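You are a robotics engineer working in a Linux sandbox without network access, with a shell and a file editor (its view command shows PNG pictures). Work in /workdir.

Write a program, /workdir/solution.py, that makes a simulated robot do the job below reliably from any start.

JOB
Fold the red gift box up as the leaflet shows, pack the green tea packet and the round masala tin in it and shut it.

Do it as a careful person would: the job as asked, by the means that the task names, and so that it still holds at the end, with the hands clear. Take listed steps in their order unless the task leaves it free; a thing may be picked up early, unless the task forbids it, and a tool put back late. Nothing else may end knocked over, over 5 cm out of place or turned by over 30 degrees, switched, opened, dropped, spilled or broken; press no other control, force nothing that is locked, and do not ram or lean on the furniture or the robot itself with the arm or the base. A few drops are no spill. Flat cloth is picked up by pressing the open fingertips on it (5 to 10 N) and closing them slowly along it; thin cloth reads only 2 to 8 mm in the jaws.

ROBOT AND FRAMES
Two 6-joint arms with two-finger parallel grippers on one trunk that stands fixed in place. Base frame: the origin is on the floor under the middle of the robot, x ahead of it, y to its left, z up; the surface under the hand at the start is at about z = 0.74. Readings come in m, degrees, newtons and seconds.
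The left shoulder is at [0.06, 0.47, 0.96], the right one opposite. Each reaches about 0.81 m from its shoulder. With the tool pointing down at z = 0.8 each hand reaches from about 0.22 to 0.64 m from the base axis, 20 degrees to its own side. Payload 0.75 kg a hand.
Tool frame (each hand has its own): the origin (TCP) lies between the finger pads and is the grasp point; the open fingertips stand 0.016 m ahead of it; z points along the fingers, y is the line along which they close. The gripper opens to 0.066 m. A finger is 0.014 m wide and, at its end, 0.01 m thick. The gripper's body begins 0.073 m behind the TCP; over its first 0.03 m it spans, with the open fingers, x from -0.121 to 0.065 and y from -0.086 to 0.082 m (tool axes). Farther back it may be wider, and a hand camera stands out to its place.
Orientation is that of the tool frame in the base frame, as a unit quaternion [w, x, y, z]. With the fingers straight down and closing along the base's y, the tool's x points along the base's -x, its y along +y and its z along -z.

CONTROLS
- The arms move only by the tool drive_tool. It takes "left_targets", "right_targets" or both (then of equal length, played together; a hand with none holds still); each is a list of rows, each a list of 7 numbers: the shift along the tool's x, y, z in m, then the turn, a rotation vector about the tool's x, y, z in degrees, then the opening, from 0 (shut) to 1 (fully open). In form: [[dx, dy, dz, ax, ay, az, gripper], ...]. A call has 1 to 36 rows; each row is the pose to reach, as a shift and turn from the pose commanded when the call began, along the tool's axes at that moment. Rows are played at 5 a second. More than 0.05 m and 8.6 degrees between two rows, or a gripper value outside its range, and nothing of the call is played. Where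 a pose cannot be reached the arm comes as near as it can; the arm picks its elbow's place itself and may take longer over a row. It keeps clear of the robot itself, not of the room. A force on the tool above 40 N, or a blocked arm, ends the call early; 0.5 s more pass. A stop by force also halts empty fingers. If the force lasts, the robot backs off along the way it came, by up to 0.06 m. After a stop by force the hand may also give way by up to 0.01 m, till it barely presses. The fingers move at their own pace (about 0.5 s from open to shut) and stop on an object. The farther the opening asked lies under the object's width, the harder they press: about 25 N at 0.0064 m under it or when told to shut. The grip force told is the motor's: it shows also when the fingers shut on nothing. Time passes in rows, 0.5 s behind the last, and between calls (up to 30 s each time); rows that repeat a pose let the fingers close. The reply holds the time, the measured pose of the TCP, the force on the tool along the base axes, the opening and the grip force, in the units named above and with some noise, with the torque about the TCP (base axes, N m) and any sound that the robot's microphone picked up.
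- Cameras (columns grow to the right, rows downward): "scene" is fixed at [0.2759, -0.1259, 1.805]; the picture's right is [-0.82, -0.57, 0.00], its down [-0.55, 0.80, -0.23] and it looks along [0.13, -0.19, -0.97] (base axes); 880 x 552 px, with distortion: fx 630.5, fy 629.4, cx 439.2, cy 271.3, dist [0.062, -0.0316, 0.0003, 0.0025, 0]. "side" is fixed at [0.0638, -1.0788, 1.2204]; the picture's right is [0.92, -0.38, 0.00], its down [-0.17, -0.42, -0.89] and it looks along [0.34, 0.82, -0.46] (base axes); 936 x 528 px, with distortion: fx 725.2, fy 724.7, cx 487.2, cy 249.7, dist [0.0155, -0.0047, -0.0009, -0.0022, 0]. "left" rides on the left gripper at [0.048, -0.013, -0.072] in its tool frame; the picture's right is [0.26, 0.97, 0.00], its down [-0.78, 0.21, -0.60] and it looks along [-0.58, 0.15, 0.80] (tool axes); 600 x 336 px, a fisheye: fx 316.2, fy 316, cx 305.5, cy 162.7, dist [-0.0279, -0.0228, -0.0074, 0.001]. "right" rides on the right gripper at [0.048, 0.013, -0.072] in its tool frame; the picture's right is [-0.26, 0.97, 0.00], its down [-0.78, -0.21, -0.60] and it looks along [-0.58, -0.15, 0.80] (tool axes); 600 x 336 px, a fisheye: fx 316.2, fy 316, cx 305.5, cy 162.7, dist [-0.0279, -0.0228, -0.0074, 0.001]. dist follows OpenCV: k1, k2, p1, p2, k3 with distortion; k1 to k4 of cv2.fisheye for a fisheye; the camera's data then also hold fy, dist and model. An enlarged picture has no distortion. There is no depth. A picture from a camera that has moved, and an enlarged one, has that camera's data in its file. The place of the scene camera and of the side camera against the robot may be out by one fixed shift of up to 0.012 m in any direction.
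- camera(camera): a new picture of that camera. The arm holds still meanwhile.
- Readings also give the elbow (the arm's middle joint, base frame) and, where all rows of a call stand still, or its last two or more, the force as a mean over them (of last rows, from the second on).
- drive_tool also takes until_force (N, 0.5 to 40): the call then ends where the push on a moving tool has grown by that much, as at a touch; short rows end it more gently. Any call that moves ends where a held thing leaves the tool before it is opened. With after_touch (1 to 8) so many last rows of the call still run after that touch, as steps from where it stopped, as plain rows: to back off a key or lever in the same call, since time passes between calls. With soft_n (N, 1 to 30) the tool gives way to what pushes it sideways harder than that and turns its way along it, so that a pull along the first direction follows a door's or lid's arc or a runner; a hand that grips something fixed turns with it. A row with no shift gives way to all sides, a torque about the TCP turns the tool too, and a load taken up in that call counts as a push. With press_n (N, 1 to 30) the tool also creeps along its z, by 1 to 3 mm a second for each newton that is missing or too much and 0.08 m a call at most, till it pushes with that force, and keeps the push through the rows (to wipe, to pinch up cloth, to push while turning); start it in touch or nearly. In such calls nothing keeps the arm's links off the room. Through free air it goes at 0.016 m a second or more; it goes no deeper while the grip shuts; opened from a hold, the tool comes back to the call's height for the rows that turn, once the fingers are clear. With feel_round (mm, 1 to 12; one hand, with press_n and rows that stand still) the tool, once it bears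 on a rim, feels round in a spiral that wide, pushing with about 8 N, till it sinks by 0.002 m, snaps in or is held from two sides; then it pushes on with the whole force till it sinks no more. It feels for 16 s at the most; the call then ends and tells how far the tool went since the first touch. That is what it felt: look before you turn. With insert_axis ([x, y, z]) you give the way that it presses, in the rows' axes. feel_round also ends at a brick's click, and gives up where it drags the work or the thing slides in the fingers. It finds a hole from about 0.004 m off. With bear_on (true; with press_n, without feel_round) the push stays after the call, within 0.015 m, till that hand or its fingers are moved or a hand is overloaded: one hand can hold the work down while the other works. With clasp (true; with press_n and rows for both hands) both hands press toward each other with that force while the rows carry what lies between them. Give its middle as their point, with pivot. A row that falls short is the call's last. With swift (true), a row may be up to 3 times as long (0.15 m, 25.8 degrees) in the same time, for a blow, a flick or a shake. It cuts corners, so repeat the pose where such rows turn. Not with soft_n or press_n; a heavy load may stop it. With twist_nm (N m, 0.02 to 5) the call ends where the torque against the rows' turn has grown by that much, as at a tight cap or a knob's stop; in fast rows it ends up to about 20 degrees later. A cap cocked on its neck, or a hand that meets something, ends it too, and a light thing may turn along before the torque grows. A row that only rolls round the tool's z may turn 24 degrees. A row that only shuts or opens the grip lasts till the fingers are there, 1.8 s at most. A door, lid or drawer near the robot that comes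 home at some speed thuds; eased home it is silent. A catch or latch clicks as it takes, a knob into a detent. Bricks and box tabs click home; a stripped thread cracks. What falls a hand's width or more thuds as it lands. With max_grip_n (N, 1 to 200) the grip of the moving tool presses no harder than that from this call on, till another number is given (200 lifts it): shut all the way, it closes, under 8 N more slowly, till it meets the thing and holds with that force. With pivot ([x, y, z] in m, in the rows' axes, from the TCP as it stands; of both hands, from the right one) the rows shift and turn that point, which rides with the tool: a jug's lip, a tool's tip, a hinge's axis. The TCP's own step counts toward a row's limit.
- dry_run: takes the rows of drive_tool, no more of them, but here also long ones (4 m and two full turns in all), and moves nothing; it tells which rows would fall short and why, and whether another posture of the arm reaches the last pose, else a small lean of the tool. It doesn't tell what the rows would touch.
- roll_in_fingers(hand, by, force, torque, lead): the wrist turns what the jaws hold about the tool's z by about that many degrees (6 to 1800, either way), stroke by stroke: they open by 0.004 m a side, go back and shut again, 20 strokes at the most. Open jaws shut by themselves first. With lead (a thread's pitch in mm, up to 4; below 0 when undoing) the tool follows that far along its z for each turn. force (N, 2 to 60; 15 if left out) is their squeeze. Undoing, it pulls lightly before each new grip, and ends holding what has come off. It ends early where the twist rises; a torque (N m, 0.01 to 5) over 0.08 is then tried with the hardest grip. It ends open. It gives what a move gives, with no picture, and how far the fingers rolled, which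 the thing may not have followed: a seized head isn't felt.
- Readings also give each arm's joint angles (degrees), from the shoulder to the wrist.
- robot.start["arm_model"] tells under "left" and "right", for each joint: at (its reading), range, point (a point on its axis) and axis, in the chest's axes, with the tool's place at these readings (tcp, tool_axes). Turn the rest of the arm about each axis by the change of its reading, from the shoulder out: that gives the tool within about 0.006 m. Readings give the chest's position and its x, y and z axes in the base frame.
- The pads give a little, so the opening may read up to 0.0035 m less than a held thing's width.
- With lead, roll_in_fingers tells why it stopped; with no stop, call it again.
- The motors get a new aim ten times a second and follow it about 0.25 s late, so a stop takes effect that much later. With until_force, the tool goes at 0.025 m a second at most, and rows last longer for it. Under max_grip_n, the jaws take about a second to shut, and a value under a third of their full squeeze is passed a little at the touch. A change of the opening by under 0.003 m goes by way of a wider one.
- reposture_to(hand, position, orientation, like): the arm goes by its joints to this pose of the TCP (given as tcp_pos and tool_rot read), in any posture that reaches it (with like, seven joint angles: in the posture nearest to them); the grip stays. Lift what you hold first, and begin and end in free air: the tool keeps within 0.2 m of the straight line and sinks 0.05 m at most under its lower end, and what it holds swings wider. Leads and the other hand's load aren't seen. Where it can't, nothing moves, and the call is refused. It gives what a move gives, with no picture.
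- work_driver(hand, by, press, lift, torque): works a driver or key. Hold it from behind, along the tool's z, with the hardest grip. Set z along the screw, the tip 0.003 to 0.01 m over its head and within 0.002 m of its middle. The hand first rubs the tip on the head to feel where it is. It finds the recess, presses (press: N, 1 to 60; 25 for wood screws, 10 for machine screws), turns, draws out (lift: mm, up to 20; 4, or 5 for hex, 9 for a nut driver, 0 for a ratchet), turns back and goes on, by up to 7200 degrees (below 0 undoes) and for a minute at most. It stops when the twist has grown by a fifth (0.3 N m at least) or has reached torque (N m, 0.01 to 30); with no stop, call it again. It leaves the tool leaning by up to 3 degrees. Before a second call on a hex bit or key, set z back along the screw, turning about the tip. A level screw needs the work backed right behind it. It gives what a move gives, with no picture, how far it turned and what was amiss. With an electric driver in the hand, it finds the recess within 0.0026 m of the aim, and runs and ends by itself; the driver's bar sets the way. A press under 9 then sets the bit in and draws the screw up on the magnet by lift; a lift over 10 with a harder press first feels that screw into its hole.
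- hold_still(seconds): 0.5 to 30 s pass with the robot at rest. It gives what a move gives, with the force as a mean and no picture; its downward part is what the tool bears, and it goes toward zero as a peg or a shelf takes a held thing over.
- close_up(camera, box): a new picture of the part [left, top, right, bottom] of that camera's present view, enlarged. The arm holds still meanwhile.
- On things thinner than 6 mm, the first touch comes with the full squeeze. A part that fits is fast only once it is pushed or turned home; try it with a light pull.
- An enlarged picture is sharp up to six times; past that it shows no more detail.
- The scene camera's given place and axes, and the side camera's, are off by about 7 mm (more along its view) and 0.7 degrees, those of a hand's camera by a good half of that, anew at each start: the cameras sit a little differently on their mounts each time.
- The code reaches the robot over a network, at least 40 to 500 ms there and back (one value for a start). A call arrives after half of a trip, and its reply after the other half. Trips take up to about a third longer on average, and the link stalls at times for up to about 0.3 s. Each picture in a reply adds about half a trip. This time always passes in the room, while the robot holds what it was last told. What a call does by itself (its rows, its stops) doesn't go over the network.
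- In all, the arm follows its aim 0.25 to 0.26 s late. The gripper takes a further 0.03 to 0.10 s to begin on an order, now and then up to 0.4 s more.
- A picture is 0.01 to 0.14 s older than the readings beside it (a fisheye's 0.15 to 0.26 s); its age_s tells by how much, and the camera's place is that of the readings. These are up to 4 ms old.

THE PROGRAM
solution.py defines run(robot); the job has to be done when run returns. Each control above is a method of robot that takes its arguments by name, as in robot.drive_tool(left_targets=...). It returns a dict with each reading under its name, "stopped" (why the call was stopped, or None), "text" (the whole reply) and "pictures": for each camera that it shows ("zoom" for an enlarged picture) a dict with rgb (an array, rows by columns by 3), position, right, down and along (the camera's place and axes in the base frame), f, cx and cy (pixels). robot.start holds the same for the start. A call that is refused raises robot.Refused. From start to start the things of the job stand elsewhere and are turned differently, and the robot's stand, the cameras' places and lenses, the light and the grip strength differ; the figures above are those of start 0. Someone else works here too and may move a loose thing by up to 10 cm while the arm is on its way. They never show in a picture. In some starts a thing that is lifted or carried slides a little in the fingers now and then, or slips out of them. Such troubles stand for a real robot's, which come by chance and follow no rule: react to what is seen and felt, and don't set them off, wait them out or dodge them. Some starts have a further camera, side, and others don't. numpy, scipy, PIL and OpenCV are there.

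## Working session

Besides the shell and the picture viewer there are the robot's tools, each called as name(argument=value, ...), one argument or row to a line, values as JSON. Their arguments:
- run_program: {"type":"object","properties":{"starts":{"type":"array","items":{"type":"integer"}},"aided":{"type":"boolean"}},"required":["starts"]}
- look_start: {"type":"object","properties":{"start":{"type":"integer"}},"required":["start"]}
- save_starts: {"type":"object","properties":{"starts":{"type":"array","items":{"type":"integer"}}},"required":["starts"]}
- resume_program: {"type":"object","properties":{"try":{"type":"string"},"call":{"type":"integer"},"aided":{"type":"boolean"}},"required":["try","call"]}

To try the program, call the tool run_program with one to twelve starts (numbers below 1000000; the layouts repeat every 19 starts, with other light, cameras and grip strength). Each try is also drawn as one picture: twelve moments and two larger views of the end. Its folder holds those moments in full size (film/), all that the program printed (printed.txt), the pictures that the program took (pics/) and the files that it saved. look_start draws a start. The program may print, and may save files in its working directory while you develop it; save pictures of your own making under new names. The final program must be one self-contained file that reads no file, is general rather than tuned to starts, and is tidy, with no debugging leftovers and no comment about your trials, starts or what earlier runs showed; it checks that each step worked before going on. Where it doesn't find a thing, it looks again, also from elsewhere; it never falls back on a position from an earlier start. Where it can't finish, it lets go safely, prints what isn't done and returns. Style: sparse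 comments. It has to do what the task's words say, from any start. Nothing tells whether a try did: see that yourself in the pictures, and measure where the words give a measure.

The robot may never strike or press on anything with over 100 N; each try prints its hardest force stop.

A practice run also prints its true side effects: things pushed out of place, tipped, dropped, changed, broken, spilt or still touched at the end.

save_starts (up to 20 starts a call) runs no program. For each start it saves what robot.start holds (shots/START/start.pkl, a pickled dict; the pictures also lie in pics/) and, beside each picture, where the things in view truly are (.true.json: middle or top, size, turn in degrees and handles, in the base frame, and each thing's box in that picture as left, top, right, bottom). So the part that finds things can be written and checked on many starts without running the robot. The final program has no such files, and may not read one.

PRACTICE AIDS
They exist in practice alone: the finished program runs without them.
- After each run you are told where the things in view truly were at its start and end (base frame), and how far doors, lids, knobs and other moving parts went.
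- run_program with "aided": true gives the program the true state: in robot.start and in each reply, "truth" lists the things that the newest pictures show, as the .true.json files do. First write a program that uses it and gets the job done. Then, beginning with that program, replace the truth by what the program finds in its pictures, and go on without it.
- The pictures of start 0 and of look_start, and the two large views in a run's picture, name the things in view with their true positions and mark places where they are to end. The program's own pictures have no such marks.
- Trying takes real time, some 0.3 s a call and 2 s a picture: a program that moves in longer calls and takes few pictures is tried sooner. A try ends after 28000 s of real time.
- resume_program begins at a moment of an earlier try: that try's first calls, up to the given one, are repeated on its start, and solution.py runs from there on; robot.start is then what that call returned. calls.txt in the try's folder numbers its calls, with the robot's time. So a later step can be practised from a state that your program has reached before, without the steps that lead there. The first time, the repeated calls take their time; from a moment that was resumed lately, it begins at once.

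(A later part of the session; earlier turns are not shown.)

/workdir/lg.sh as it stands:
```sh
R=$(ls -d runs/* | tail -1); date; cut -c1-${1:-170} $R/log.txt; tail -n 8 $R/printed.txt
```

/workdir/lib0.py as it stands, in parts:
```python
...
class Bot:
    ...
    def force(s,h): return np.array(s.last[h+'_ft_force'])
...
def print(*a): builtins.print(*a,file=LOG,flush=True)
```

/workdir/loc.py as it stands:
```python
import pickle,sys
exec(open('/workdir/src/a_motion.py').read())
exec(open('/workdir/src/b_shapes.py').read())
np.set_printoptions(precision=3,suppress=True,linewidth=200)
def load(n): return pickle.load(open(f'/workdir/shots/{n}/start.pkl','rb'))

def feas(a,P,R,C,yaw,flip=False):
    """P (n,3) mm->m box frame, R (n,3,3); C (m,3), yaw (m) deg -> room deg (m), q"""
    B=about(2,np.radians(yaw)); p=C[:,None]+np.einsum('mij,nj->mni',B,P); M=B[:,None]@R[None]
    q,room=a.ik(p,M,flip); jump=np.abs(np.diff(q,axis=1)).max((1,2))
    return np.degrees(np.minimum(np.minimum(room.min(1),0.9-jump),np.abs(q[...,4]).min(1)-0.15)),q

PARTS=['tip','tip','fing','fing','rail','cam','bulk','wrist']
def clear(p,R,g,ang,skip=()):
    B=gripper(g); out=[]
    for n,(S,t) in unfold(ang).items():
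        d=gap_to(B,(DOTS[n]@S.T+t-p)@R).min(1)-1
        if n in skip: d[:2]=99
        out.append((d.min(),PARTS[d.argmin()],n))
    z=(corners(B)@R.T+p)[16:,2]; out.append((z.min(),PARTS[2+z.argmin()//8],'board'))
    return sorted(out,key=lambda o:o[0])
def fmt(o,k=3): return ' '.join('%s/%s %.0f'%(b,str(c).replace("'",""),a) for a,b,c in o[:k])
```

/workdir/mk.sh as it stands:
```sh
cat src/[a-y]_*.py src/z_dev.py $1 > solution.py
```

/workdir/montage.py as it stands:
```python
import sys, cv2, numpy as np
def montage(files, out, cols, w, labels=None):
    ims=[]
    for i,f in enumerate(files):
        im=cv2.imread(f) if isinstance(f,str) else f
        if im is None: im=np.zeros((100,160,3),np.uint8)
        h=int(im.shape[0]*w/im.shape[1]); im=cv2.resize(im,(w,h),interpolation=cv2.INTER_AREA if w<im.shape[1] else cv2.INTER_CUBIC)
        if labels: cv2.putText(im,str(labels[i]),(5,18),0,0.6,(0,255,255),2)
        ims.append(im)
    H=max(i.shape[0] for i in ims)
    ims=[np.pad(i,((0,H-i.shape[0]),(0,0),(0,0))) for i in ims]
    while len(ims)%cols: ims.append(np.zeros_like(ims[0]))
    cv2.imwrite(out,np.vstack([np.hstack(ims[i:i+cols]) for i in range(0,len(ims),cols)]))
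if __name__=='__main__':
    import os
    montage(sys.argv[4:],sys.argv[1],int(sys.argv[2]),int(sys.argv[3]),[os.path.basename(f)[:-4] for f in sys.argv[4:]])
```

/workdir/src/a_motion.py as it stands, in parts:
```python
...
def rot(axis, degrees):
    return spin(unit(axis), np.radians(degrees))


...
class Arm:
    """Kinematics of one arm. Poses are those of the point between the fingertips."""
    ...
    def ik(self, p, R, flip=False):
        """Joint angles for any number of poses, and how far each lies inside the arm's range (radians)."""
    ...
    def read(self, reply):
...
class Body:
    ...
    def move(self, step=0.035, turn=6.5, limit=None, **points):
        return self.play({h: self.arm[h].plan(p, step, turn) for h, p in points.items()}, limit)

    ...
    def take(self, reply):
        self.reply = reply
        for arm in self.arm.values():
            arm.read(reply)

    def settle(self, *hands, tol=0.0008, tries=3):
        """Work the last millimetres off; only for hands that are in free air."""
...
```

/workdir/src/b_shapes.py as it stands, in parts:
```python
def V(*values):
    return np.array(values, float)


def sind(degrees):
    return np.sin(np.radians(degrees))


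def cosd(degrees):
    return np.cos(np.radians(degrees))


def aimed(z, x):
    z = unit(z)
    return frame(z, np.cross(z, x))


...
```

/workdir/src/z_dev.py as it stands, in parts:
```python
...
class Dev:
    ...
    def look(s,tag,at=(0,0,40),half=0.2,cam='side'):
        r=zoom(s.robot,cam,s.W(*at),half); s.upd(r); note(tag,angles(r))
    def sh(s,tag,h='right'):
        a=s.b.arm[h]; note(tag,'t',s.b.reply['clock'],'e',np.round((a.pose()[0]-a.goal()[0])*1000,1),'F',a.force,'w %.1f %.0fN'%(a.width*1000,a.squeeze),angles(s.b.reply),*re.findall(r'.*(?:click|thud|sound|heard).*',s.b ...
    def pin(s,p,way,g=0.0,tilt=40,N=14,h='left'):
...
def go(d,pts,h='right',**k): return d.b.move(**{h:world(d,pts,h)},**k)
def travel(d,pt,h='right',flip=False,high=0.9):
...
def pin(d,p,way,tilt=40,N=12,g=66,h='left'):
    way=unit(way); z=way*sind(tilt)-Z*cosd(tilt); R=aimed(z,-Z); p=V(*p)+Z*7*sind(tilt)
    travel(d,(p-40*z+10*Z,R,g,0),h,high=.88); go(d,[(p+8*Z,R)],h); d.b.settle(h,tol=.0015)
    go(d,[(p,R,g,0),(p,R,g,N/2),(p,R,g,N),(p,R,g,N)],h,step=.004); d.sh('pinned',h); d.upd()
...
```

View /workdir/v/m.png

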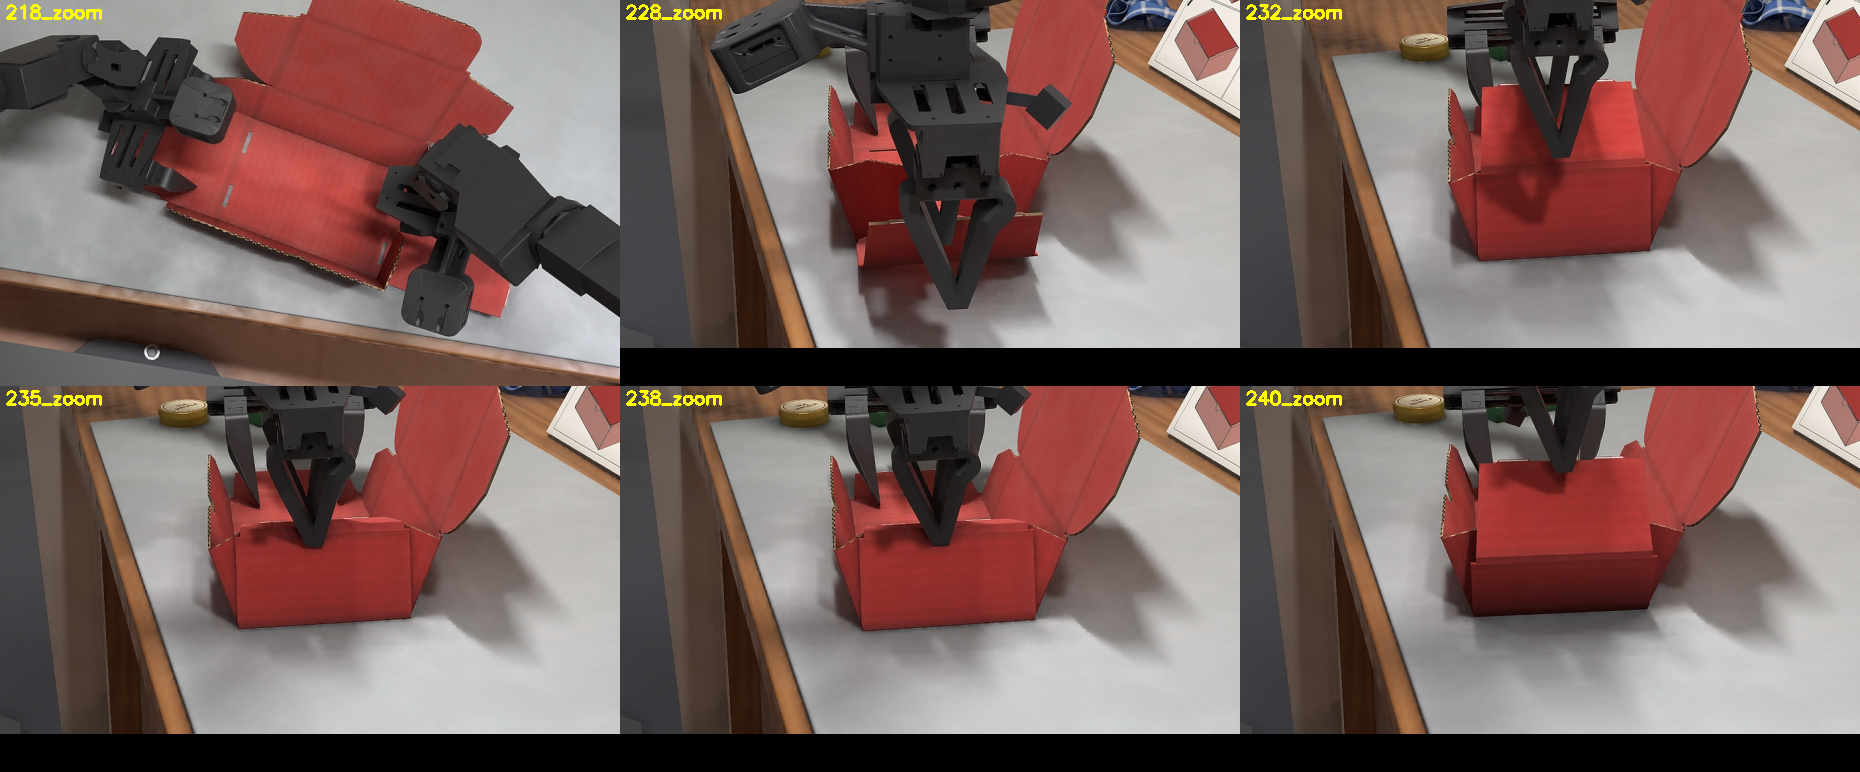

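```bash
cd /workdir
tail -3 runs/031_start16/calls.txt; cat runs/018*/log.txt | cut -c1-200 | tail -22
cat > e23.py <<'EOF'
def rollpose(s,o,bend,g,h=8,y=-12,bx=None):
    e=lambda a: V(cosd(a),sind(a)); psi=o+bend
    c=V(86,1)+57.9*e(o)+4.8*e(o+bend*.4); n=e(psi-90)
    if psi<=90: q=c+56.6*e(psi)+n+V(10,-h)
    elif psi<=180: q=c+(56.6-h)*e(psi)+n+V(10,0)
    else: q=c+(46.6-h)*e(psi)+n
    if bx is not None: g=min(bx-q[0],66)
    return (V(s*(q[0]+g/2),y,q[1]),aimed(-Z,Y),g,0)
def run(robot):
    d=Dev(robot,('right',)); b=d.b; a=d.r
    d.look('0',(0,0,60),.3,cam='scene')
    P=lambda o,bend,g=64,**k: rollpose(1,o,bend,g,h=14,**k)
    p,R,g,_=P(59,59)
    travel(d,(p+V(15,0,25),R,g,0),high=.8); go(d,[(p+V(6,0,3),R,g,0)]); b.settle('right'); d.look('at',(60,0,40),.3)
    for o,be,bx in ((59,59,None),(66,75,None),(72,90,None),(78,100,None),(83,108,97),(87,120,92),(89,135,89),(90,150,88),(90,165,87),(90,180,87)):
        go(d,[P(o,be,bx=bx)],step=.005); d.sh('%d %d'%(o,be))
        if be in (108,135): d.look('',(60,0,40),.2)
        if a.force[2]>18: break
    b.take(robot.hold_still(seconds=4)); d.sh('held'); d.look('',(60,0,40),.15,cam='scene')
    robot.camera(camera='left')
EOF
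sh mk.sh e23.py
```

```text
193 301.4 s close_up
194 304.5 s drive_tool
195 304.6 s close_up
pin k=8 t 101.0 e [ 5.9 -7.9 17.1] F [-7.   8.3 14.4] w 0.1 26N bw=2 fw=73 lfe=-1 l=2 rfe=-1 box [0.428, -0.136, 0.747] yaw -89.0 tilt 0
pinned bw=2 fw=73 lfe=-1 l=2 rfe=-1 box [0.428, -0.136, 0.747] yaw -89.0 tilt 0
140 t 105.6 e [-3.5  6.5  4.5] F [-5.9 -2.7  3.2] w 40.0 1N bw=5 fw=113 lfe=-3 rfe=-1 box [0.439, -0.131, 0.747] yaw -82.0 tilt 0
155 t 106.8 e [-2.3  7.1  5. ] F [-6.5 -3.8  3.9] w 40.0 1N bw=5 fw=133 lfe=-3 rfe=-1 box [0.439, -0.131, 0.747] yaw -82.0 tilt 0
168 t 107.9 e [-1.6  7.7  9.7] F [-8.2 -5.4  9.4] w 40.6 2N bw=5 fw=143 lfe=-9 rfe=-8 box [0.439, -0.131, 0.747] yaw -82.0 tilt 0
176 t 109.0 e [-0.9  7.6 13.3] F [-10.   -6.5  13.9] w 40.6 2N bw=5 fw=148 lfe=-22 rfe=-21 box [0.439, -0.131, 0.747] yaw -82.0 tilt 0
182 t 110.1 e [ 0.9  7.9 14.9] F [-7.8 -5.5 19.6] w 40.6 1N bw=5 fw=154 lfe=-39 rfe=-39 box [0.439, -0.131, 0.747] yaw -82.0 tilt 0
flat bw=5 fw=156 lfe=-46 rfe=-46 box [0.439, -0.131, 0.747] yaw -82.0 tilt 0
rest t 113.3 e [-1.3  2.9  2.2] F [ 5.6  4.7 -2.7] w 40.0 0N bw=5 fw=154 lfe=-58 rfe=-52 box [0.439, -0.132, 0.747] yaw -82.0 tilt 0
back 45 t 115.2 e [0.9 2.9 3.9] F [1.3 0.8 2.2] w 40.0 0N bw=5 fw=154 lfe=-58 l=4 rfe=-52 box [0.439, -0.132, 0.747] yaw -82.0 tilt 0
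rest t 117.2 e [-1.3  3.4  4.3] F [-5.7 -4.6  0.7] w 40.0 0N bw=5 fw=154 lfe=-58 rfe=-52 box [0.439, -0.132, 0.747] yaw -82.0 tilt 0
back 5 t 119.9 e [0.6 3.3 4.8] F [1.3 0.9 3. ] w 40.0 0N bw=5 fw=154 lfe=-58 l=4 rfe=-52 box [0.439, -0.132, 0.747] yaw -82.0 tilt 0
rest t 122.7 e [-1.3  3.5  5. ] F [-5.2 -3.8  1.5] w 40.0 0N bw=5 fw=154 lfe=-57 rfe=-52 box [0.439, -0.132, 0.747] yaw -82.0 tilt 0
end bw=5 fw=154 lfe=-57 l=4 rfe=-52 box [0.439, -0.132, 0.747] yaw -82.0 tilt 0
```

resume_program(
  try="031_start16",
  call=195,
  aided=true,
)

```text
start 16: the program ran to its end; ended at 327 s after 22 calls; force stops 2, the hardest at 53 N; side effects: tea mailer right side is still touched; tea mailer right inner is still touched; picture: runs/032_start16/film.png
truly, at the start (base frame, m): red gift box middle [0.384, -0.132, 0.747], turned -90.0 degrees; green tea packet middle [0.448, 0.246, 0.754], turned 20.0 degrees; red gift box inside top [0.388, -0.132, 0.748], turned -90.0 degrees; round masala tin middle [0.346, 0.259, 0.754], turned 31.0 degrees; red gift box front wall middle [0.299, -0.132, 0.747], turned to 0.0 degrees (shut 90.0, open 0.0); red gift box right front ear middle [0.301, -0.24, 0.747], turned to -0.0 degrees (shut 90.0, open 0.0); red gift box left front ear middle [0.301, -0.024, 0.747], turned to -0.0 degrees (shut 90.0, open 0.0); red gift box left inner wall middle [0.384, 0.045, 0.747], turned to -0.0 degrees (shut 90.0, open 0.0); red gift box right outer wall middle [0.384, -0.247, 0.747], turned to 0.0 degrees (shut 90.0, open 0.0); red gift box left outer wall middle [0.384, -0.017, 0.747], turned to 0.0 degrees (shut 90.0, open 0.0); grey work board middle [0.457, -0.132, 0.743], turned -90.0 degrees; red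 gift box back wall middle [0.469, -0.132, 0.747], turned to -0.0 degrees (shut 90.0, open 0.0); red gift box left wall top middle [0.384, 0.014, 0.747], turned to -0.0 degrees (shut 90.0, open 0.0); red gift box right wall top middle [0.384, -0.278, 0.747], turned to -0.0 degrees (shut 90.0, open 0.0); red gift box right back ear middle [0.467, -0.24, 0.747], turned to 0.0 degrees (shut 90.0, open 0.0); red gift box left back ear middle [0.467, -0.024, 0.747], turned to 0.0 degrees (shut 90.0, open 0.0)
truly, at the end (base frame, m): red gift box middle [0.374, -0.127, 0.747], turned -103.0 degrees; green tea packet middle [0.448, 0.246, 0.754], turned 19.0 degrees; red gift box inside top [0.378, -0.128, 0.748], turned -103.0 degrees; round masala tin middle [0.346, 0.259, 0.754], turned 31.0 degrees; red gift box right wall top middle [0.358, -0.197, 0.806], turned to 7.3 degrees (shut 90.0, open 0.0); red gift box left outer wall middle [0.4, -0.015, 0.747], turned to 0.0 degrees (shut 90.0, open 0.0); red gift box right inner wall middle [0.364, -0.17, 0.798], turned to 89.1 degrees (shut 90.0, open 0.0); red gift box left wall top middle [0.407, 0.015, 0.747], turned to 0.4 degrees (shut 90.0, open 0.0); red gift box right outer wall middle [0.356, -0.204, 0.775], turned to 103.2 degrees (shut 90.0, open 0.0); red gift box right front ear middle [0.314, -0.183, 0.779], turned to 128.9 degrees (shut 90.0, open 0.0); red gift box left front ear middle [0.336, -0.007, 0.773], turned to -1.3 degrees (shut 90.0, open 0.0); red gift box left back ear middle [0.458, -0.036, 0.774], turned to 0.2 degrees (shut 90.0, open 0.0); red gift box left inner wall middle [0.414, 0.045, 0.747], turned to 0.0 degrees (shut 90.0, open 0.0); red gift box right back ear middle [0.407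, -0.199, 0.776], turned to 147.3 degrees (shut 90.0, open 0.0); red gift box front wall middle [0.311, -0.113, 0.774], turned to 72.4 degrees (shut 90.0, open 0.0); red gift box back wall middle [0.434, -0.141, 0.776], turned to 79.2 degrees (shut 90.0, open 0.0)
truly, parts that move: red gift box front wall turns from 90 (shut) to 0 (open) degrees: 0 at the start, 0 to 72.7 on the way, 72.4 at the end; red gift box right front ear turns from 90 (shut) to 0 (open) degrees: -0 at the start, -0 to 128.9 on the way, 128.9 at the end; red gift box left front ear turns from 90 (shut) to 0 (open) degrees: -0 at the start, -1.4 to -0 on the way, -1.3 at the end; red gift box left inner wall turns from 90 (shut) to 0 (open) degrees: -0 at the start, -0 to -0 on the way, 0 at the end; red gift box right outer wall turns from 90 (shut) to 0 (open) degrees: 0 at the start, 0 to 103.3 on the way, 103.2 at the end; red gift box left outer wall turns from 90 (shut) to 0 (open) degrees: 0 at the start, 0 to 1 on the way, 0 at the end; red gift box back wall turns from 90 (shut) to 0 (open) degrees: -0 at the start, -0 to 79.2 on the way, 79.2 at the end; red gift box left wall top turns from 90 (shut) to 0 (open) degrees: -0 at the start, -0 to 0.6 on the way, 0.4 at the end
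```

```bash
cd /workdir && sh lg.sh 220; R=$(ls -d runs/* | tail -1); python3 montage.py v/m.png 3 620 $(ls $R/pics/*zoom.png | tail -5) $(ls $R/pics/*left.png | tail -1)
```

```text
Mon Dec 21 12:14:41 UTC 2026
0 fw=71 rbe=84 rfe=87 riw=44 row=57 rwt=15 box [0.376, -0.116, 0.747] yaw -104.0 tilt 0
at fw=71 rbe=84 rfe=87 riw=44 row=57 rwt=15 box [0.376, -0.116, 0.747] yaw -104.0 tilt 0
59 59 t 312.6 e [ 1.7 -0.5  0.7] F [-3.9 -4.3 -0.4] w 64.3 0N fw=71 rbe=84 rfe=87 riw=46 row=58 rwt=15 box [0.377, -0.116, 0.747] yaw -103.0 tilt 0
66 75 t 314.4 e [ 0.4 -1.6 -0.4] F [-2.7 -4.8  0.5] w 64.3 0N fw=71 rbe=84 rfe=87 riw=59 row=64 rwt=19 box [0.376, -0.116, 0.747] yaw -104.0 tilt 0
72 90 t 315.9 e [ 1.  -0.3  0.3] F [-3.5 -4.7  1.7] w 64.3 0N fw=71 rbe=84 rfe=87 riw=68 row=72 rwt=23 box [0.376, -0.116, 0.747] yaw -103.0 tilt 0
78 100 t 317.2 e [1.3 0.2 0.4] F [-3.9 -4.6  3.3] w 64.3 0N fw=71 rbe=90 rfe=87 riw=75 row=79 rwt=25 box [0.377, -0.116, 0.747] yaw -103.0 tilt 0
83 108 t 318.7 e [ 1.6 -0.3  2. ] F [-3.6 -4.4  3.4] w 38.8 0N bw=70 fw=71 rbe=118 rfe=95 riw=76 row=92 rwt=22 box [0.375, -0.124, 0.747] yaw -103.0 tilt 0
 bw=70 fw=71 rbe=118 rfe=95 riw=76 row=92 rwt=22 box [0.375, -0.124, 0.747] yaw -103.0 tilt 0
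87 120 t 320.3 e [1.9 7.9 7.5] F [-1.4  1.9 10.9] w 36.6 2N bw=73 fw=71 rbe=128 rfe=108 riw=79 row=96 rwt=18 box [0.375, -0.126, 0.747] yaw -103.0 tilt 0
89 135 t 321.4 e [ 3.3 10.1 13.4] F [-2.4  1.7 20.4] w 33.3 10N bw=77 fw=72 rbe=142 rfe=124 riw=90 row=102 rwt=6 box [0.374, -0.127, 0.747] yaw -103.0 tilt 0
 bw=78 fw=72 rbe=144 rfe=125 riw=90 row=102 rwt=7 box [0.374, -0.127, 0.747] yaw -103.0 tilt 0
held t 326.4 e [ 3.5 11.  12.4] F [-1.9  2.7 17.7] w 33.3 10N bw=79 fw=72 rbe=147 rfe=129 riw=89 row=103 rwt=7 box [0.374, -0.127, 0.747] yaw -103.0 tilt 0
 bw=79 fw=72 rbe=147 rfe=129 riw=89 row=103 rwt=7 box [0.374, -0.127, 0.747] yaw -103.0 tilt 0
```

View /workdir/v/m.png

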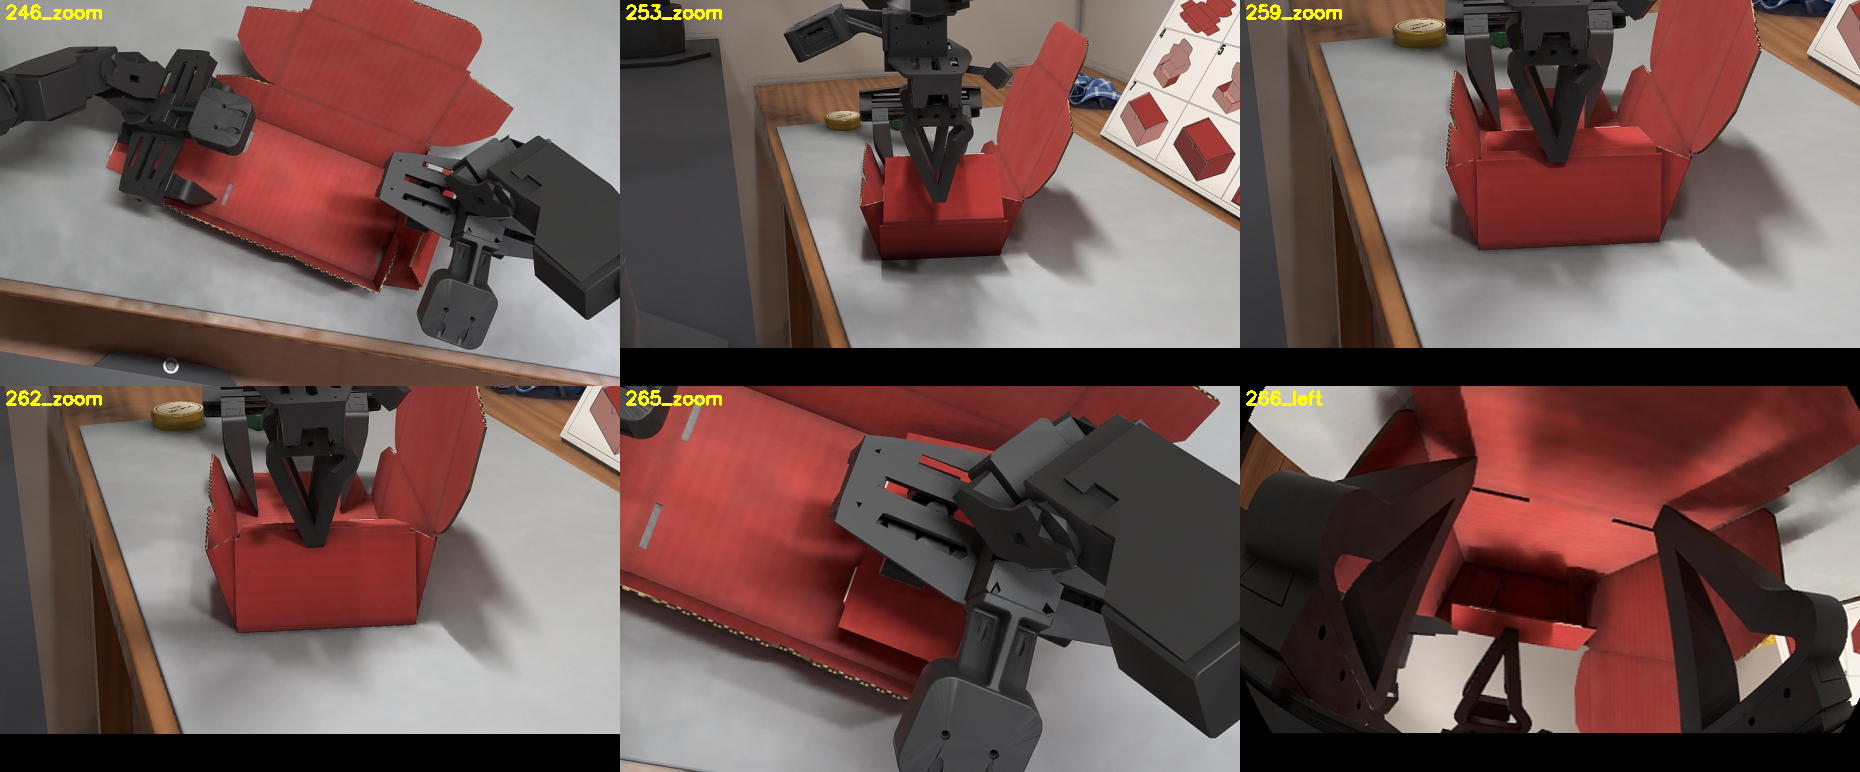

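```bash
cd /workdir
cat > e24.py <<'EOF'
def rollpose(s,o,bend,g,h=8,y=-12,bx=None):
    e=lambda a: V(cosd(a),sind(a)); psi=o+bend
    c=V(86,1)+57.9*e(o)+4.8*e(o+max(bend*.25,bend-100)); n=e(psi-90)
    if psi<=90: q=c+56.6*e(psi)+n+V(10,-h)
    elif psi<=180: q=c+(56.6-h)*e(psi)+n+V(10,0)
    else: q=c+(46.6-h)*e(psi)+n
    if bx is not None: g=min(bx-q[0],66)
    return (V(s*(q[0]+g/2),y,q[1]),aimed(-Z,Y),g,0)
def run(robot):
    d=Dev(robot,('right',)); b=d.b; a=d.r
    b.move(left=[(None,None,None,-6*Z),(None,None,None,-12*Z),(None,None,None,-12*Z)]); d.sh('pin','left')
    d.look('0',(0,0,60),.3,cam='scene')
    P=lambda o,bend,g=50,**k: rollpose(1,o,bend,g,h=12,**k)
    p,R,g,_=P(59,59)
    travel(d,(p+V(15,0,25),R,g,0),high=.8); go(d,[(p+V(6,0,3),R,g,0)]); b.settle('right'); d.look('at',(60,0,40),.3)
    go(d,[P(59,59),P(64,75),P(70,90)],step=.005)
    for o,be,bx in ((74,104,None),(76,114,None),(78,124,None),(81,134,None),(84,145,None),(87,155,92),(89,167,89),(90,180,87)):
        go(d,[P(o,be,bx=bx)]*2,step=.003); d.sh('%d %d'%(o,be))
        if be in (124,145): d.look('',(60,0,40),.2); robot.camera(camera='left')
        if a.force[2]>22: break
    b.take(robot.hold_still(seconds=4)); d.sh('held'); d.look('',(60,0,40),.15)
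    robot.camera(camera='left')
EOF
sh mk.sh e24.py
```

```text
(no output)
```

resume_program(
  try="031_start16",
  call=195,
  aided=true,
)

```text
start 16: the program ran to its end; ended at 333 s after 26 calls; force stops 0; side effects: tea mailer left front ear is still touched; tea mailer right side is still touched; tea mailer right inner is still touched; tea mailer left side is still touched; picture: runs/033_start16/film.png
truly, at the start (base frame, m): red gift box middle [0.384, -0.132, 0.747], turned -90.0 degrees; green tea packet middle [0.448, 0.246, 0.754], turned 20.0 degrees; red gift box inside top [0.388, -0.132, 0.748], turned -90.0 degrees; round masala tin middle [0.346, 0.259, 0.754], turned 31.0 degrees; red gift box front wall middle [0.299, -0.132, 0.747], turned to 0.0 degrees (shut 90.0, open 0.0); red gift box right front ear middle [0.301, -0.24, 0.747], turned to -0.0 degrees (shut 90.0, open 0.0); red gift box left front ear middle [0.301, -0.024, 0.747], turned to -0.0 degrees (shut 90.0, open 0.0); red gift box left inner wall middle [0.384, 0.045, 0.747], turned to -0.0 degrees (shut 90.0, open 0.0); red gift box right outer wall middle [0.384, -0.247, 0.747], turned to 0.0 degrees (shut 90.0, open 0.0); red gift box left outer wall middle [0.384, -0.017, 0.747], turned to 0.0 degrees (shut 90.0, open 0.0); grey work board middle [0.457, -0.132, 0.743], turned -90.0 degrees; red gift box back wall middle [0.469, -0.132, 0.747], turned to -0.0 degrees (shut 90.0, open 0.0); red gift box left wall top middle [0.384, 0.014, 0.747], turned to -0.0 degrees (shut 90.0, open 0.0); red gift box right wall top middle [0.384, -0.278, 0.747], turned to -0.0 degrees (shut 90.0, open 0.0); red gift box right back ear middle [0.467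, -0.24, 0.747], turned to 0.0 degrees (shut 90.0, open 0.0); red gift box left back ear middle [0.467, -0.024, 0.747], turned to 0.0 degrees (shut 90.0, open 0.0)
truly, at the end (base frame, m): red gift box middle [0.375, -0.122, 0.747], turned -104.0 degrees; green tea packet middle [0.448, 0.246, 0.754], turned 19.0 degrees; red gift box inside top [0.379, -0.123, 0.748], turned -104.0 degrees; round masala tin middle [0.346, 0.259, 0.754], turned 31.0 degrees; red gift box right wall top middle [0.358, -0.193, 0.806], turned to -3.8 degrees (shut 90.0, open 0.0); red gift box left outer wall middle [0.402, -0.01, 0.747], turned to -0.0 degrees (shut 90.0, open 0.0); red gift box right inner wall middle [0.364, -0.166, 0.799], turned to 100.7 degrees (shut 90.0, open 0.0); red gift box right outer wall middle [0.356, -0.199, 0.775], turned to 102.5 degrees (shut 90.0, open 0.0); red gift box left wall top middle [0.409, 0.02, 0.747], turned to 0.4 degrees (shut 90.0, open 0.0); red gift box right front ear middle [0.314, -0.178, 0.779], turned to 127.4 degrees (shut 90.0, open 0.0); red gift box left front ear middle [0.337, -0.002, 0.773], turned to -2.1 degrees (shut 90.0, open 0.0); red gift box left back ear middle [0.458, -0.031, 0.774], turned to 0.2 degrees (shut 90.0, open 0.0); red gift box right back ear middle [0.409, -0.193, 0.776], turned to 155.4 degrees (shut 90.0, open 0.0); red gift box left inner wall middle [0.417, 0.05, 0.747], turned to 0.0 degrees (shut 90.0, open 0.0); red gift box front wall middle [0.312, -0.107, 0.774], turned to 72.4 degrees (shut 90.0, open 0.0); red gift box back wall middle [0.433, -0.136, 0.776], turned to 82.0 degrees (shut 90.0, open 0.0)
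truly, parts that move: red gift box front wall turns from 90 (shut) to 0 (open) degrees: 0 at the start, 0 to 72.4 on the way, 72.4 at the end; red gift box right front ear turns from 90 (shut) to 0 (open) degrees: -0 at the start, -0 to 127.4 on the way, 127.4 at the end; red gift box left front ear turns from 90 (shut) to 0 (open) degrees: -0 at the start, -2.1 to -0 on the way, -2.1 at the end; red gift box left inner wall turns from 90 (shut) to 0 (open) degrees: -0 at the start, -0 to -0 on the way, 0 at the end; red gift box right outer wall turns from 90 (shut) to 0 (open) degrees: 0 at the start, 0 to 102.5 on the way, 102.5 at the end; red gift box left outer wall turns from 90 (shut) to 0 (open) degrees: 0 at the start, 0 to 0 on the way, -0 at the end; red gift box back wall turns from 90 (shut) to 0 (open) degrees: -0 at the start, -0 to 82.4 on the way, 82 at the end; red gift box left wall top turns from 90 (shut) to 0 (open) degrees: -0 at the start, -0 to 0.4 on the way, 0.4 at the end
```

```bash
cd /workdir && sh lg.sh 220; R=$(ls -d runs/* | tail -1); python3 montage.py v/m.png 3 620 $(ls $R/pics/*zoom.png | tail -3) $(ls $R/pics/*left.png | tail -3)
```

```text
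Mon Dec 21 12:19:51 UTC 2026
pin t 306.8 e [ 0.2  0.2 -0.4] F [ 2.2 -3.   2.8] w 65.7 0N fw=71 rbe=84 rfe=87 riw=44 row=57 rwt=15 box [0.376, -0.116, 0.747] yaw -104.0 tilt 0
0 fw=71 rbe=84 rfe=87 riw=44 row=57 rwt=15 box [0.376, -0.116, 0.747] yaw -104.0 tilt 0
at fw=71 rbe=84 rfe=87 riw=44 row=57 rwt=15 box [0.376, -0.115, 0.747] yaw -104.0 tilt 0
74 104 t 318.5 e [0.4 1.3 1.4] F [-4.  -4.4  3.8] w 50.0 0N fw=71 rbe=92 rfe=87 riw=76 row=76 rwt=25 box [0.376, -0.115, 0.747] yaw -104.0 tilt 0
76 114 t 320.0 e [2.  6.2 5.2] F [-2.2 -2.2  6.6] w 50.2 1N fw=71 rbe=107 rfe=87 riw=77 row=83 rwt=23 box [0.376, -0.115, 0.747] yaw -104.0 tilt 0
78 124 t 321.6 e [ 3.1 10.3  9. ] F [ 1.5  4.3 12.2] w 50.9 2N fw=71 rbe=118 rfe=89 riw=79 row=88 rwt=20 box [0.376, -0.115, 0.747] yaw -104.0 tilt 0
 fw=71 rbe=119 rfe=89 riw=79 row=89 rwt=20 box [0.376, -0.115, 0.747] yaw -104.0 tilt 0
81 134 t 323.7 e [ 4.1 14.3 12.9] F [-0.1  4.1 15. ] w 51.1 3N fw=71 rbe=129 rfe=98 riw=81 row=93 rwt=18 box [0.376, -0.115, 0.747] yaw -104.0 tilt 0
84 145 t 325.2 e [ 5.7 19.4 16.4] F [-0.4  7.7 18. ] w 51.5 4N fw=71 rbe=143 rfe=111 riw=82 row=97 rwt=17 box [0.376, -0.115, 0.747] yaw -104.0 tilt 0
 fw=71 rbe=144 rfe=112 riw=82 row=98 rwt=17 box [0.376, -0.115, 0.747] yaw -104.0 tilt 0
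87 155 t 327.4 e [ 4.2 12.5 19.5] F [-8.4 -6.1 26.9] w 35.3 34N bw=82 fw=72 rbe=156 rfe=124 riw=95 row=102 rwt=3 box [0.375, -0.122, 0.747] yaw -104.0 tilt 0
held t 332.1 e [ 4.9 13.2 19.5] F [-7.3 -6.7 25.9] w 35.2 33N bw=82 fw=72 lfe=-2 rbe=156 rfe=127 riw=100 row=102 rwt=-4 box [0.375, -0.122, 0.747] yaw -104.0 tilt 0
 bw=82 fw=72 lfe=-2 rbe=155 rfe=127 riw=101 row=102 rwt=-4 box [0.375, -0.122, 0.747] yaw -104.0 tilt 0
```

View /workdir/v/m.png

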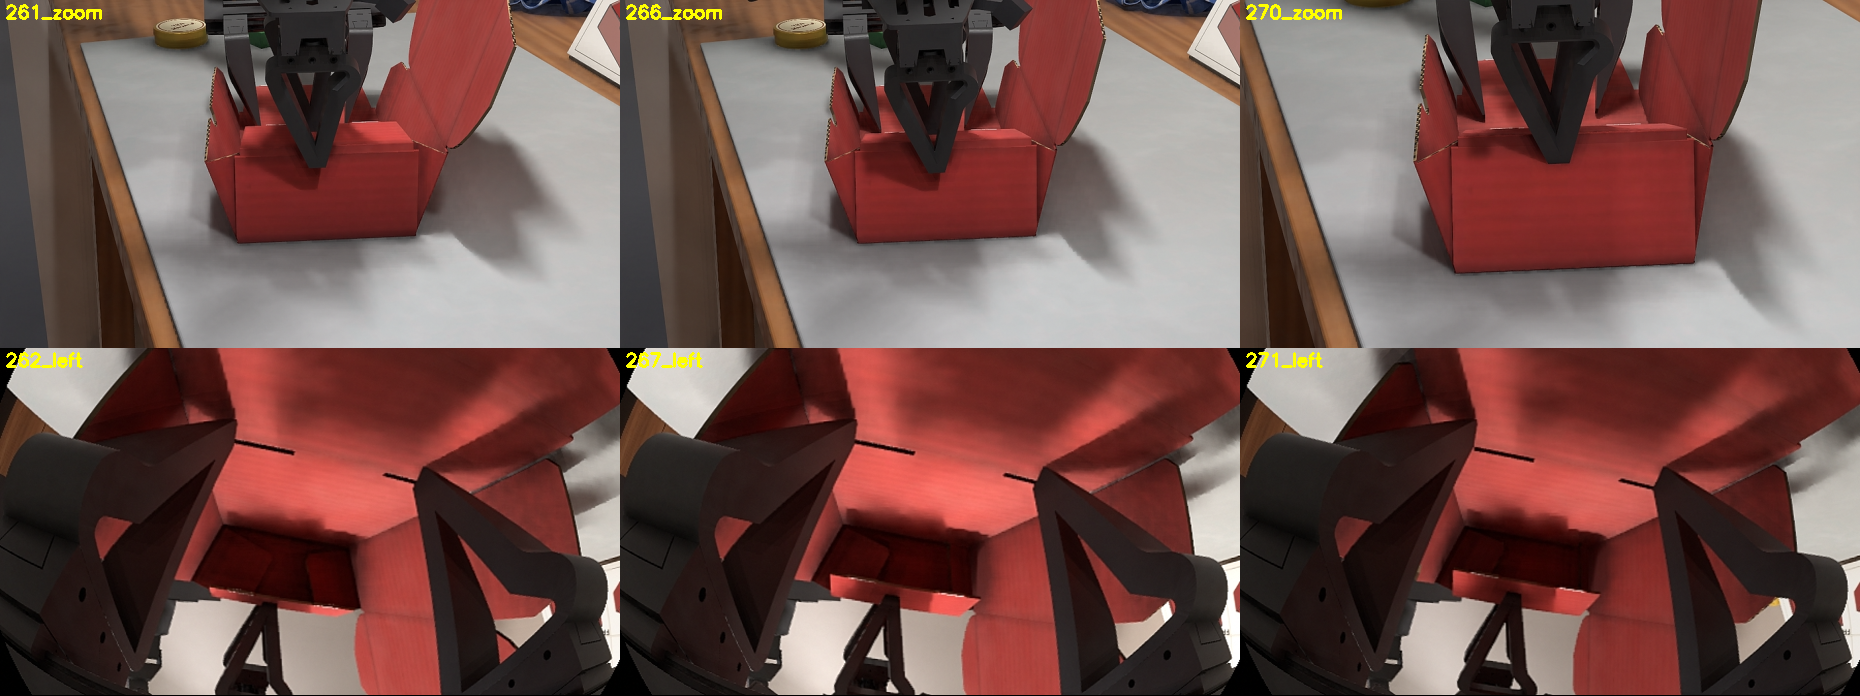

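```bash
cd /workdir
cat > t6.py <<'EOF'
exec(open('loc.py').read())
s=load(16); a=Arm(s,'right')
H=V(83.3,56,1)
def hold(phi,eps,gam):
    t=V(0,cosd(phi),sind(phi)); m=V(0,-sind(phi),cosd(phi)); e=cosd(eps)*X+sind(eps)*m
    z=-(cosd(gam)*e+sind(gam)*t)
    return H+33*t+28*e,aimed(z,-t)
c=V(.339,-.153,.746);B=rot(Z,-106)
for gam in (30,45):
  for phi,eps in ((134,-18),(143,-18),(143,-28),(148,-28),(148,-38),(152,-40)):
    p,R=hold(phi,eps,gam); q,room=a.ik(c+B@p/1000,B@R,True)
    ang={'front':82,'back':phi,('back ear',1):eps,'lid':4}
    print(gam,phi,eps,'room %.0f'%np.degrees(room),np.degrees(q).round(),fmt(clear(p,R,2,ang,[('back ear',1)]),4))
def front(x,r,phi,lam,sg=1):
    t=V(0,-cosd(phi),sind(phi)); z=-V(0,-cosd(lam),sind(lam))
    return V(x,-56,1)+r*t,aimed(z,sg*X)
for r,phi,lam in ((35,136,136),(35,143,143),(42,143,143),(42,146,146),(42,150,140)):
    p,R=front(40,r,phi,lam); q,room=a.ik(c+B@p/1000,B@R,False)
    print(r,phi,lam,'room %.0f'%np.degrees(room),np.degrees(q).round(),fmt(clear(p,R,2,{'front':phi},['front']),4))
EOF
python3 t6.py; cut -c1-200 runs/023*/log.txt; cut -c1-200 runs/025*/log.txt; tail -n 45 runs/023*/calls.txt | tr '\n' ' '
```

```text
30 134 -18 room 28 [ 11.  29. 149. -54. -56. -50.] fing/(back ear, 1) 7 rail/board 11 rail/(inner, 1) 17 tip/(outer, 1) 19
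30 143 -18 room 25 [ 14.  32. 152. -43. -62. -65.] rail/board -0 fing/(back ear, 1) 7 rail/(inner, 1) 7 tip/(outer, 1) 17
30 143 -28 room 28 [ 14.  24. 149. -53. -47. -57.] fing/(back ear, 1) 7 rail/board 19 tip/(outer, 1) 20 tip/back 24
30 148 -28 room 26 [ 16.  25. 151. -45. -49. -67.] fing/(back ear, 1) 7 rail/board 14 tip/(outer, 1) 19 rail/(inner, 1) 21
30 148 -38 room 30 [ 19.  19. 147. -57. -35. -56.] fing/(back ear, 1) 7 tip/(outer, 1) 23 tip/back 24 fing/(wing, 1) 29
30 152 -40 room 29 [ 21.  18. 148. -50. -33. -64.] fing/(back ear, 1) 7 tip/(outer, 1) 23 tip/back 24 fing/(wing, 1) 29
45 134 -18 room 24 [ 25.  21. 153. -25. -43. -58.] bulk/(wing, 1) 1 fing/(back ear, 1) 9 bulk/tuck 16 bulk/lid 19
45 143 -18 room 21 [ 30.  26. 156. -11. -55. -72.] bulk/(wing, 1) 1 fing/(back ear, 1) 9 rail/(inner, 1) 10 rail/board 10
45 143 -28 room 24 [ 29.  19. 153. -17. -39. -74.] bulk/(wing, 1) 4 fing/(back ear, 1) 9 bulk/tuck 17 bulk/lid 19
45 148 -28 room 23 [ 32.  22. 154.  -8. -45. -82.] bulk/(wing, 1) 4 fing/(back ear, 1) 9 bulk/tuck 17 bulk/lid 19
45 148 -38 room 26 [ 32.  16. 151. -11. -29. -86.] fing/(back ear, 1) 9 bulk/(wing, 1) 10 bulk/tuck 18 bulk/lid 20
45 152 -40 room 26 [ 35.  17. 151.  -2. -31. -95.] fing/(back ear, 1) 9 bulk/(wing, 1) 11 bulk/tuck 18 bulk/lid 20
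35 136 136 room 26 [ 32.  43.  93.  33.  80. -58.] fing/front 9 tip/base 16 rail/back 23 rail/board 25
35 143 143 room 21 [ 30.  48.  88.  35.  87. -60.] rail/back 6 rail/board 7 fing/front 9 tip/base 11
42 143 143 room 21 [ 30.  48.  87.  35.  88. -60.] rail/back 10 rail/board 11 rail/lid 15 fing/front 16
42 146 146 room 18 [ 29.  51.  85.  36.  91. -60.] rail/back 2 rail/board 3 rail/lid 8 tip/base 14
42 150 140 room 22 [ 30.  47.  88.  34.  85. -59.] rail/back 11 tip/base 12 rail/board 13 rail/lid 15
entry t 39.4 e [ 2.8 -0.1 -0.8] F [-2.1 -3.9  2. ] w 36.1 0N fw=34 box [0.387, -0.129, 0.747] yaw -89.0 tilt 0
shut t 41.1 e [10.8  0.7  5.9] F [ 4.5  1.6 10.7] w 7.5 29N fw=43 box [0.395, -0.129, 0.747] yaw -89.0 tilt 0
62 t 43.0 e [ 2.   0.3 -0.1] F [-2.2 -1.1 -3.8] w 2.0 9N fw=61 box [0.392, -0.131, 0.747] yaw -90.0 tilt 0
90 t 45.0 e [4.  1.5 0.9] F [-5.  -3.3  4.2] w 2.0 9N fw=89 box [0.393, -0.13, 0.747] yaw -89.0 tilt 0
slid t 46.7 e [ 1.9  0.4 -1.2] F [ 4.1  3.8 -3. ] w 2.0 8N fw=90 box [0.338, -0.152, 0.747] yaw -105.0 tilt 0
136 t 49.8 e [3.4 2.1 0.9] F [-6.3 -4.   6.8] w 2.0 9N fw=137 box [0.338, -0.152, 0.747] yaw -105.0 tilt 0
free t 59.8 e [ 3.1 -1.6 -0.4] F [-0.7 -0.6 -3.4] w 39.7 0N fw=80 box [0.339, -0.153, 0.747] yaw -106.0 tilt 0
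end fw=80 box [0.339, -0.153, 0.747] yaw -106.0 tilt 0
0 fw=80 lfe=-1 rfe=-1 box [0.339, -0.153, 0.747] yaw -106.0 tilt 0
settled [ 0.14 -0.87 -0.33  0.1  -0.08  0.  ] t 71.2 e [-0.4  0.3  0. ] F [ 0.3 -0.6 -3.6] w 65.8 0N fw=80 rfe=-1 box [0.339, -0.153, 0.747] yaw -106.0 tilt 0
closed ['1.22', '0.84', '0.81', '0.83', '-0.04'] t 78.2 e [-0.1  0.2  0.9] F [ 2.7  2.6 14.9] w 56.8 8N fw=80 rfe=-1 box [0.338, -0.156, 0.747] yaw -106.0 tilt 0
lean 23 w 53 t 80.1 e [ 0.6 -1.3 -0.6] F [-8.2 -9.3 23.8] w 54.5 6N fw=80 rbe=28 rfe=-1 box [0.341, -0.153, 0.747] yaw -107.0 tilt 0
away t 83.0 e [-2.8  2.1 -1.3] F [ 1.1  0.1 -3.1] w 65.8 0N fw=80 rbe=8 rfe=-1 box [0.342, -0.15, 0.747] yaw -106.0 tilt 0
settled [ 0.14 -0.93 -0.45  0.17  0.12  0.  ] t 89.2 e [ 0.2  0.5 -0.2] F [-2.1 -1.4 -3.7] w 65.8 0N fw=80 rbe=8 rfe=-1 box [0.342, -0.15, 0.747] yaw -106.0 tilt 0
closed [] t 92.7 e [ 0.6 -1.2  0.4] F [-4.1 -5.1 15.9] w 62.3 7N fw=80 rbe=8 rfe=-1 box [0.342, -0.151, 0.747] yaw -107.0 tilt 0
lean 48 w 52 t 96.0 e [ 1.6 -2.3  0.8] F [-7.9 -9.7 19.6] w 51.1 6N fw=80 rbe=69 rfe=-1 box [0.343, -0.15, 0.747] yaw -107.0 tilt 0
away t 98.8 e [-2.3  1.2 -2.1] F [-6.9 -8.   2.1] w 65.6 0N fw=80 llw=1 rbe=32 rfe=-1 box [0.343, -0.148, 0.747] yaw -107.0 tilt 0
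ear fw=80 llw=1 rbe=32 rfe=-1 box [0.343, -0.148, 0.747] yaw -107.0 tilt 0
hover t 107.0 e [-0.1  1.  -0.8] F [-6.2 -0.7  2.4] w 33.7 0N fw=80 llw=1 rbe=32 rfe=-1 box [0.343, -0.148, 0.747] yaw -107.0 tilt 0
[   5.5107   36.7315  101.2088 -138.3415  -69.0541  169.7961]
entry t 108.5 e [ 4.  -5.7  5.2] F [ 2.2 -7.9 16.8] w 33.2 0N fw=80 llw=1 rbe=32 rfe=-1 box [0.343, -0.148, 0.747] yaw -107.0 tilt 0
entry fw=80 llw=1 rbe=32 rfe=-1 box [0.343, -0.148, 0.747] yaw -107.0 tilt 0
shut t 110.5 e [5.1 5.5 9.2] F [ 4.3  0.5 14.8] w 5.8 22N fw=80 rbe=41 rfe=-1 rlw=1 box [0.347, -0.144, 0.747] yaw -109.0 tilt 0
56 t 112.5 e [3.8 0.8 2.8] F [-0.5 -1.5  1.8] w 0.8 33N fw=80 rbe=55 rfe=-1 rlw=1 box [0.346, -0.145, 0.747] yaw -108.0 tilt 0
56 t 114.4 e [3.9 1.3 3.4] F [-0.8 -1.2  0.6] w 0.7 32N fw=80 lbe=1 rbe=56 rfe=-1 rlw=1 box [0.344, -0.146, 0.747] yaw -108.0 tilt 0
15 52 t 116.0 e [3.5 0.8 4.1] F [5.7 0.  3.4] w 0.8 33N bw=14 fw=80 lbe=1 rbe=51 rfe=-1 rlw=1 box [0.345, -0.145, 0.747] yaw -108.0 tilt 0
30 45 t 117.5 e [3.6 1.2 5. ] F [ 4.1 -0.4  5. ] w 0.8 33N bw=29 fw=80 lbe=1 rbe=44 rfe=-1 rlw=1 box [0.345, -0.145, 0.747] yaw -108.0 tilt 0
60 25 t 119.9 e [5.2 1.6 7.4] F [-1.1  0.1 14.8] w 1.3 33N bw=57 fw=80 llw=1 rbe=24 rfe=-1 rlw=1 row=2 box [0.345, -0.144, 0.75] yaw -107.0 tilt 2
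 bw=58 fw=80 llw=1 rbe=24 rfe=-1 rlw=1 row=2 box [0.345, -0.144, 0.75] yaw -107.0 tilt 2
80 5 t 122.1 e [3.2 2.6 7.2] F [-6.9 -1.4 14.7] w 1.1 33N bw=79 fw=80 llw=1 rbe=7 rfe=-1 rlw=1 row=1 box [0.343, -0.143, 0.748] yaw -104.0 tilt 1
95 -5 t 123.6 e [2.1 3.8 7.8] F [-7.1 -1.7 14.5] w 0.9 33N bw=94 fw=80 llw=1 rbe=-2 rfe=-1 rlw=1 row=1 box [0.342, -0.143, 0.747] yaw -103.0 tilt 0
115 -12 t 125.4 e [1.9 2.5 5.4] F [ 2.1 -0.8  3.8] w 0.8 33N bw=116 fw=80 llw=1 rbe=-7 rfe=-1 rlw=1 row=1 box [0.342, -0.145, 0.747] yaw -101.0 tilt 0
134 -18 t 126.9 e [1.8 1.7 4.3] F [ 3.3 -0.6 -0.7] w 0.8 33N bw=134 fw=80 llw=1 rbe=-15 rfe=-1 rlw=1 row=1 box [0.346, -0.144, 0.747] yaw -103.0 tilt 0
 bw=134 fw=80 llw=1 rbe=-15 rfe=-1 rlw=1 row=1 box [0.346, -0.144, 0.747] yaw -103.0 tilt 0
free t 136.7 e [ 2.5  0.1 -1.2] F [ 3.1 -0.3 -5.5] w 35.9 0N bw=73 fw=80 llw=1 rbe=2 rfe=-1 rlw=1 row=1 rwt=1 box [0.361, -0.142, 0.747] yaw -103.0 tilt 0
end bw=73 fw=80 llw=1 rbe=2 rfe=-1 rlw=1 row=1 rwt=1 box [0.361, -0.142, 0.747] yaw -103.0 tilt 0
1 0.2 s close_up 2 3.9 s drive_tool 3 5.0 s drive_tool 4 6.0 s drive_tool 5 8.1 s drive_tool 6 9.0 s drive_tool 7 9.9 s drive_tool 8 10.8 s drive_tool 9 12.4 s drive_tool 10 15.1 s drive_tool 11 16.8 s drive_tool 12 17.8 s drive_tool 13 19.9 s drive_tool 14 21.0 s drive_tool 15 22.1 s drive_tool 16 24.1 s drive_tool 17 25.8 s drive_tool 18 29.3 s drive_tool 19 30.9 s drive_tool 20 32.0 s drive_tool 21 32.2 s close_up 22 37.0 s drive_tool 23 38.0 s drive_tool 24 39.4 s drive_tool 25 41.1 s drive_tool 26 43.0 s drive_tool 27 45.0 s drive_tool 28 46.7 s drive_tool 29 49.8 s drive_tool 30 55.5 s hold_still 31 59.8 s drive_tool 32 60.0 s camera 33 60.3 s close_up 
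```

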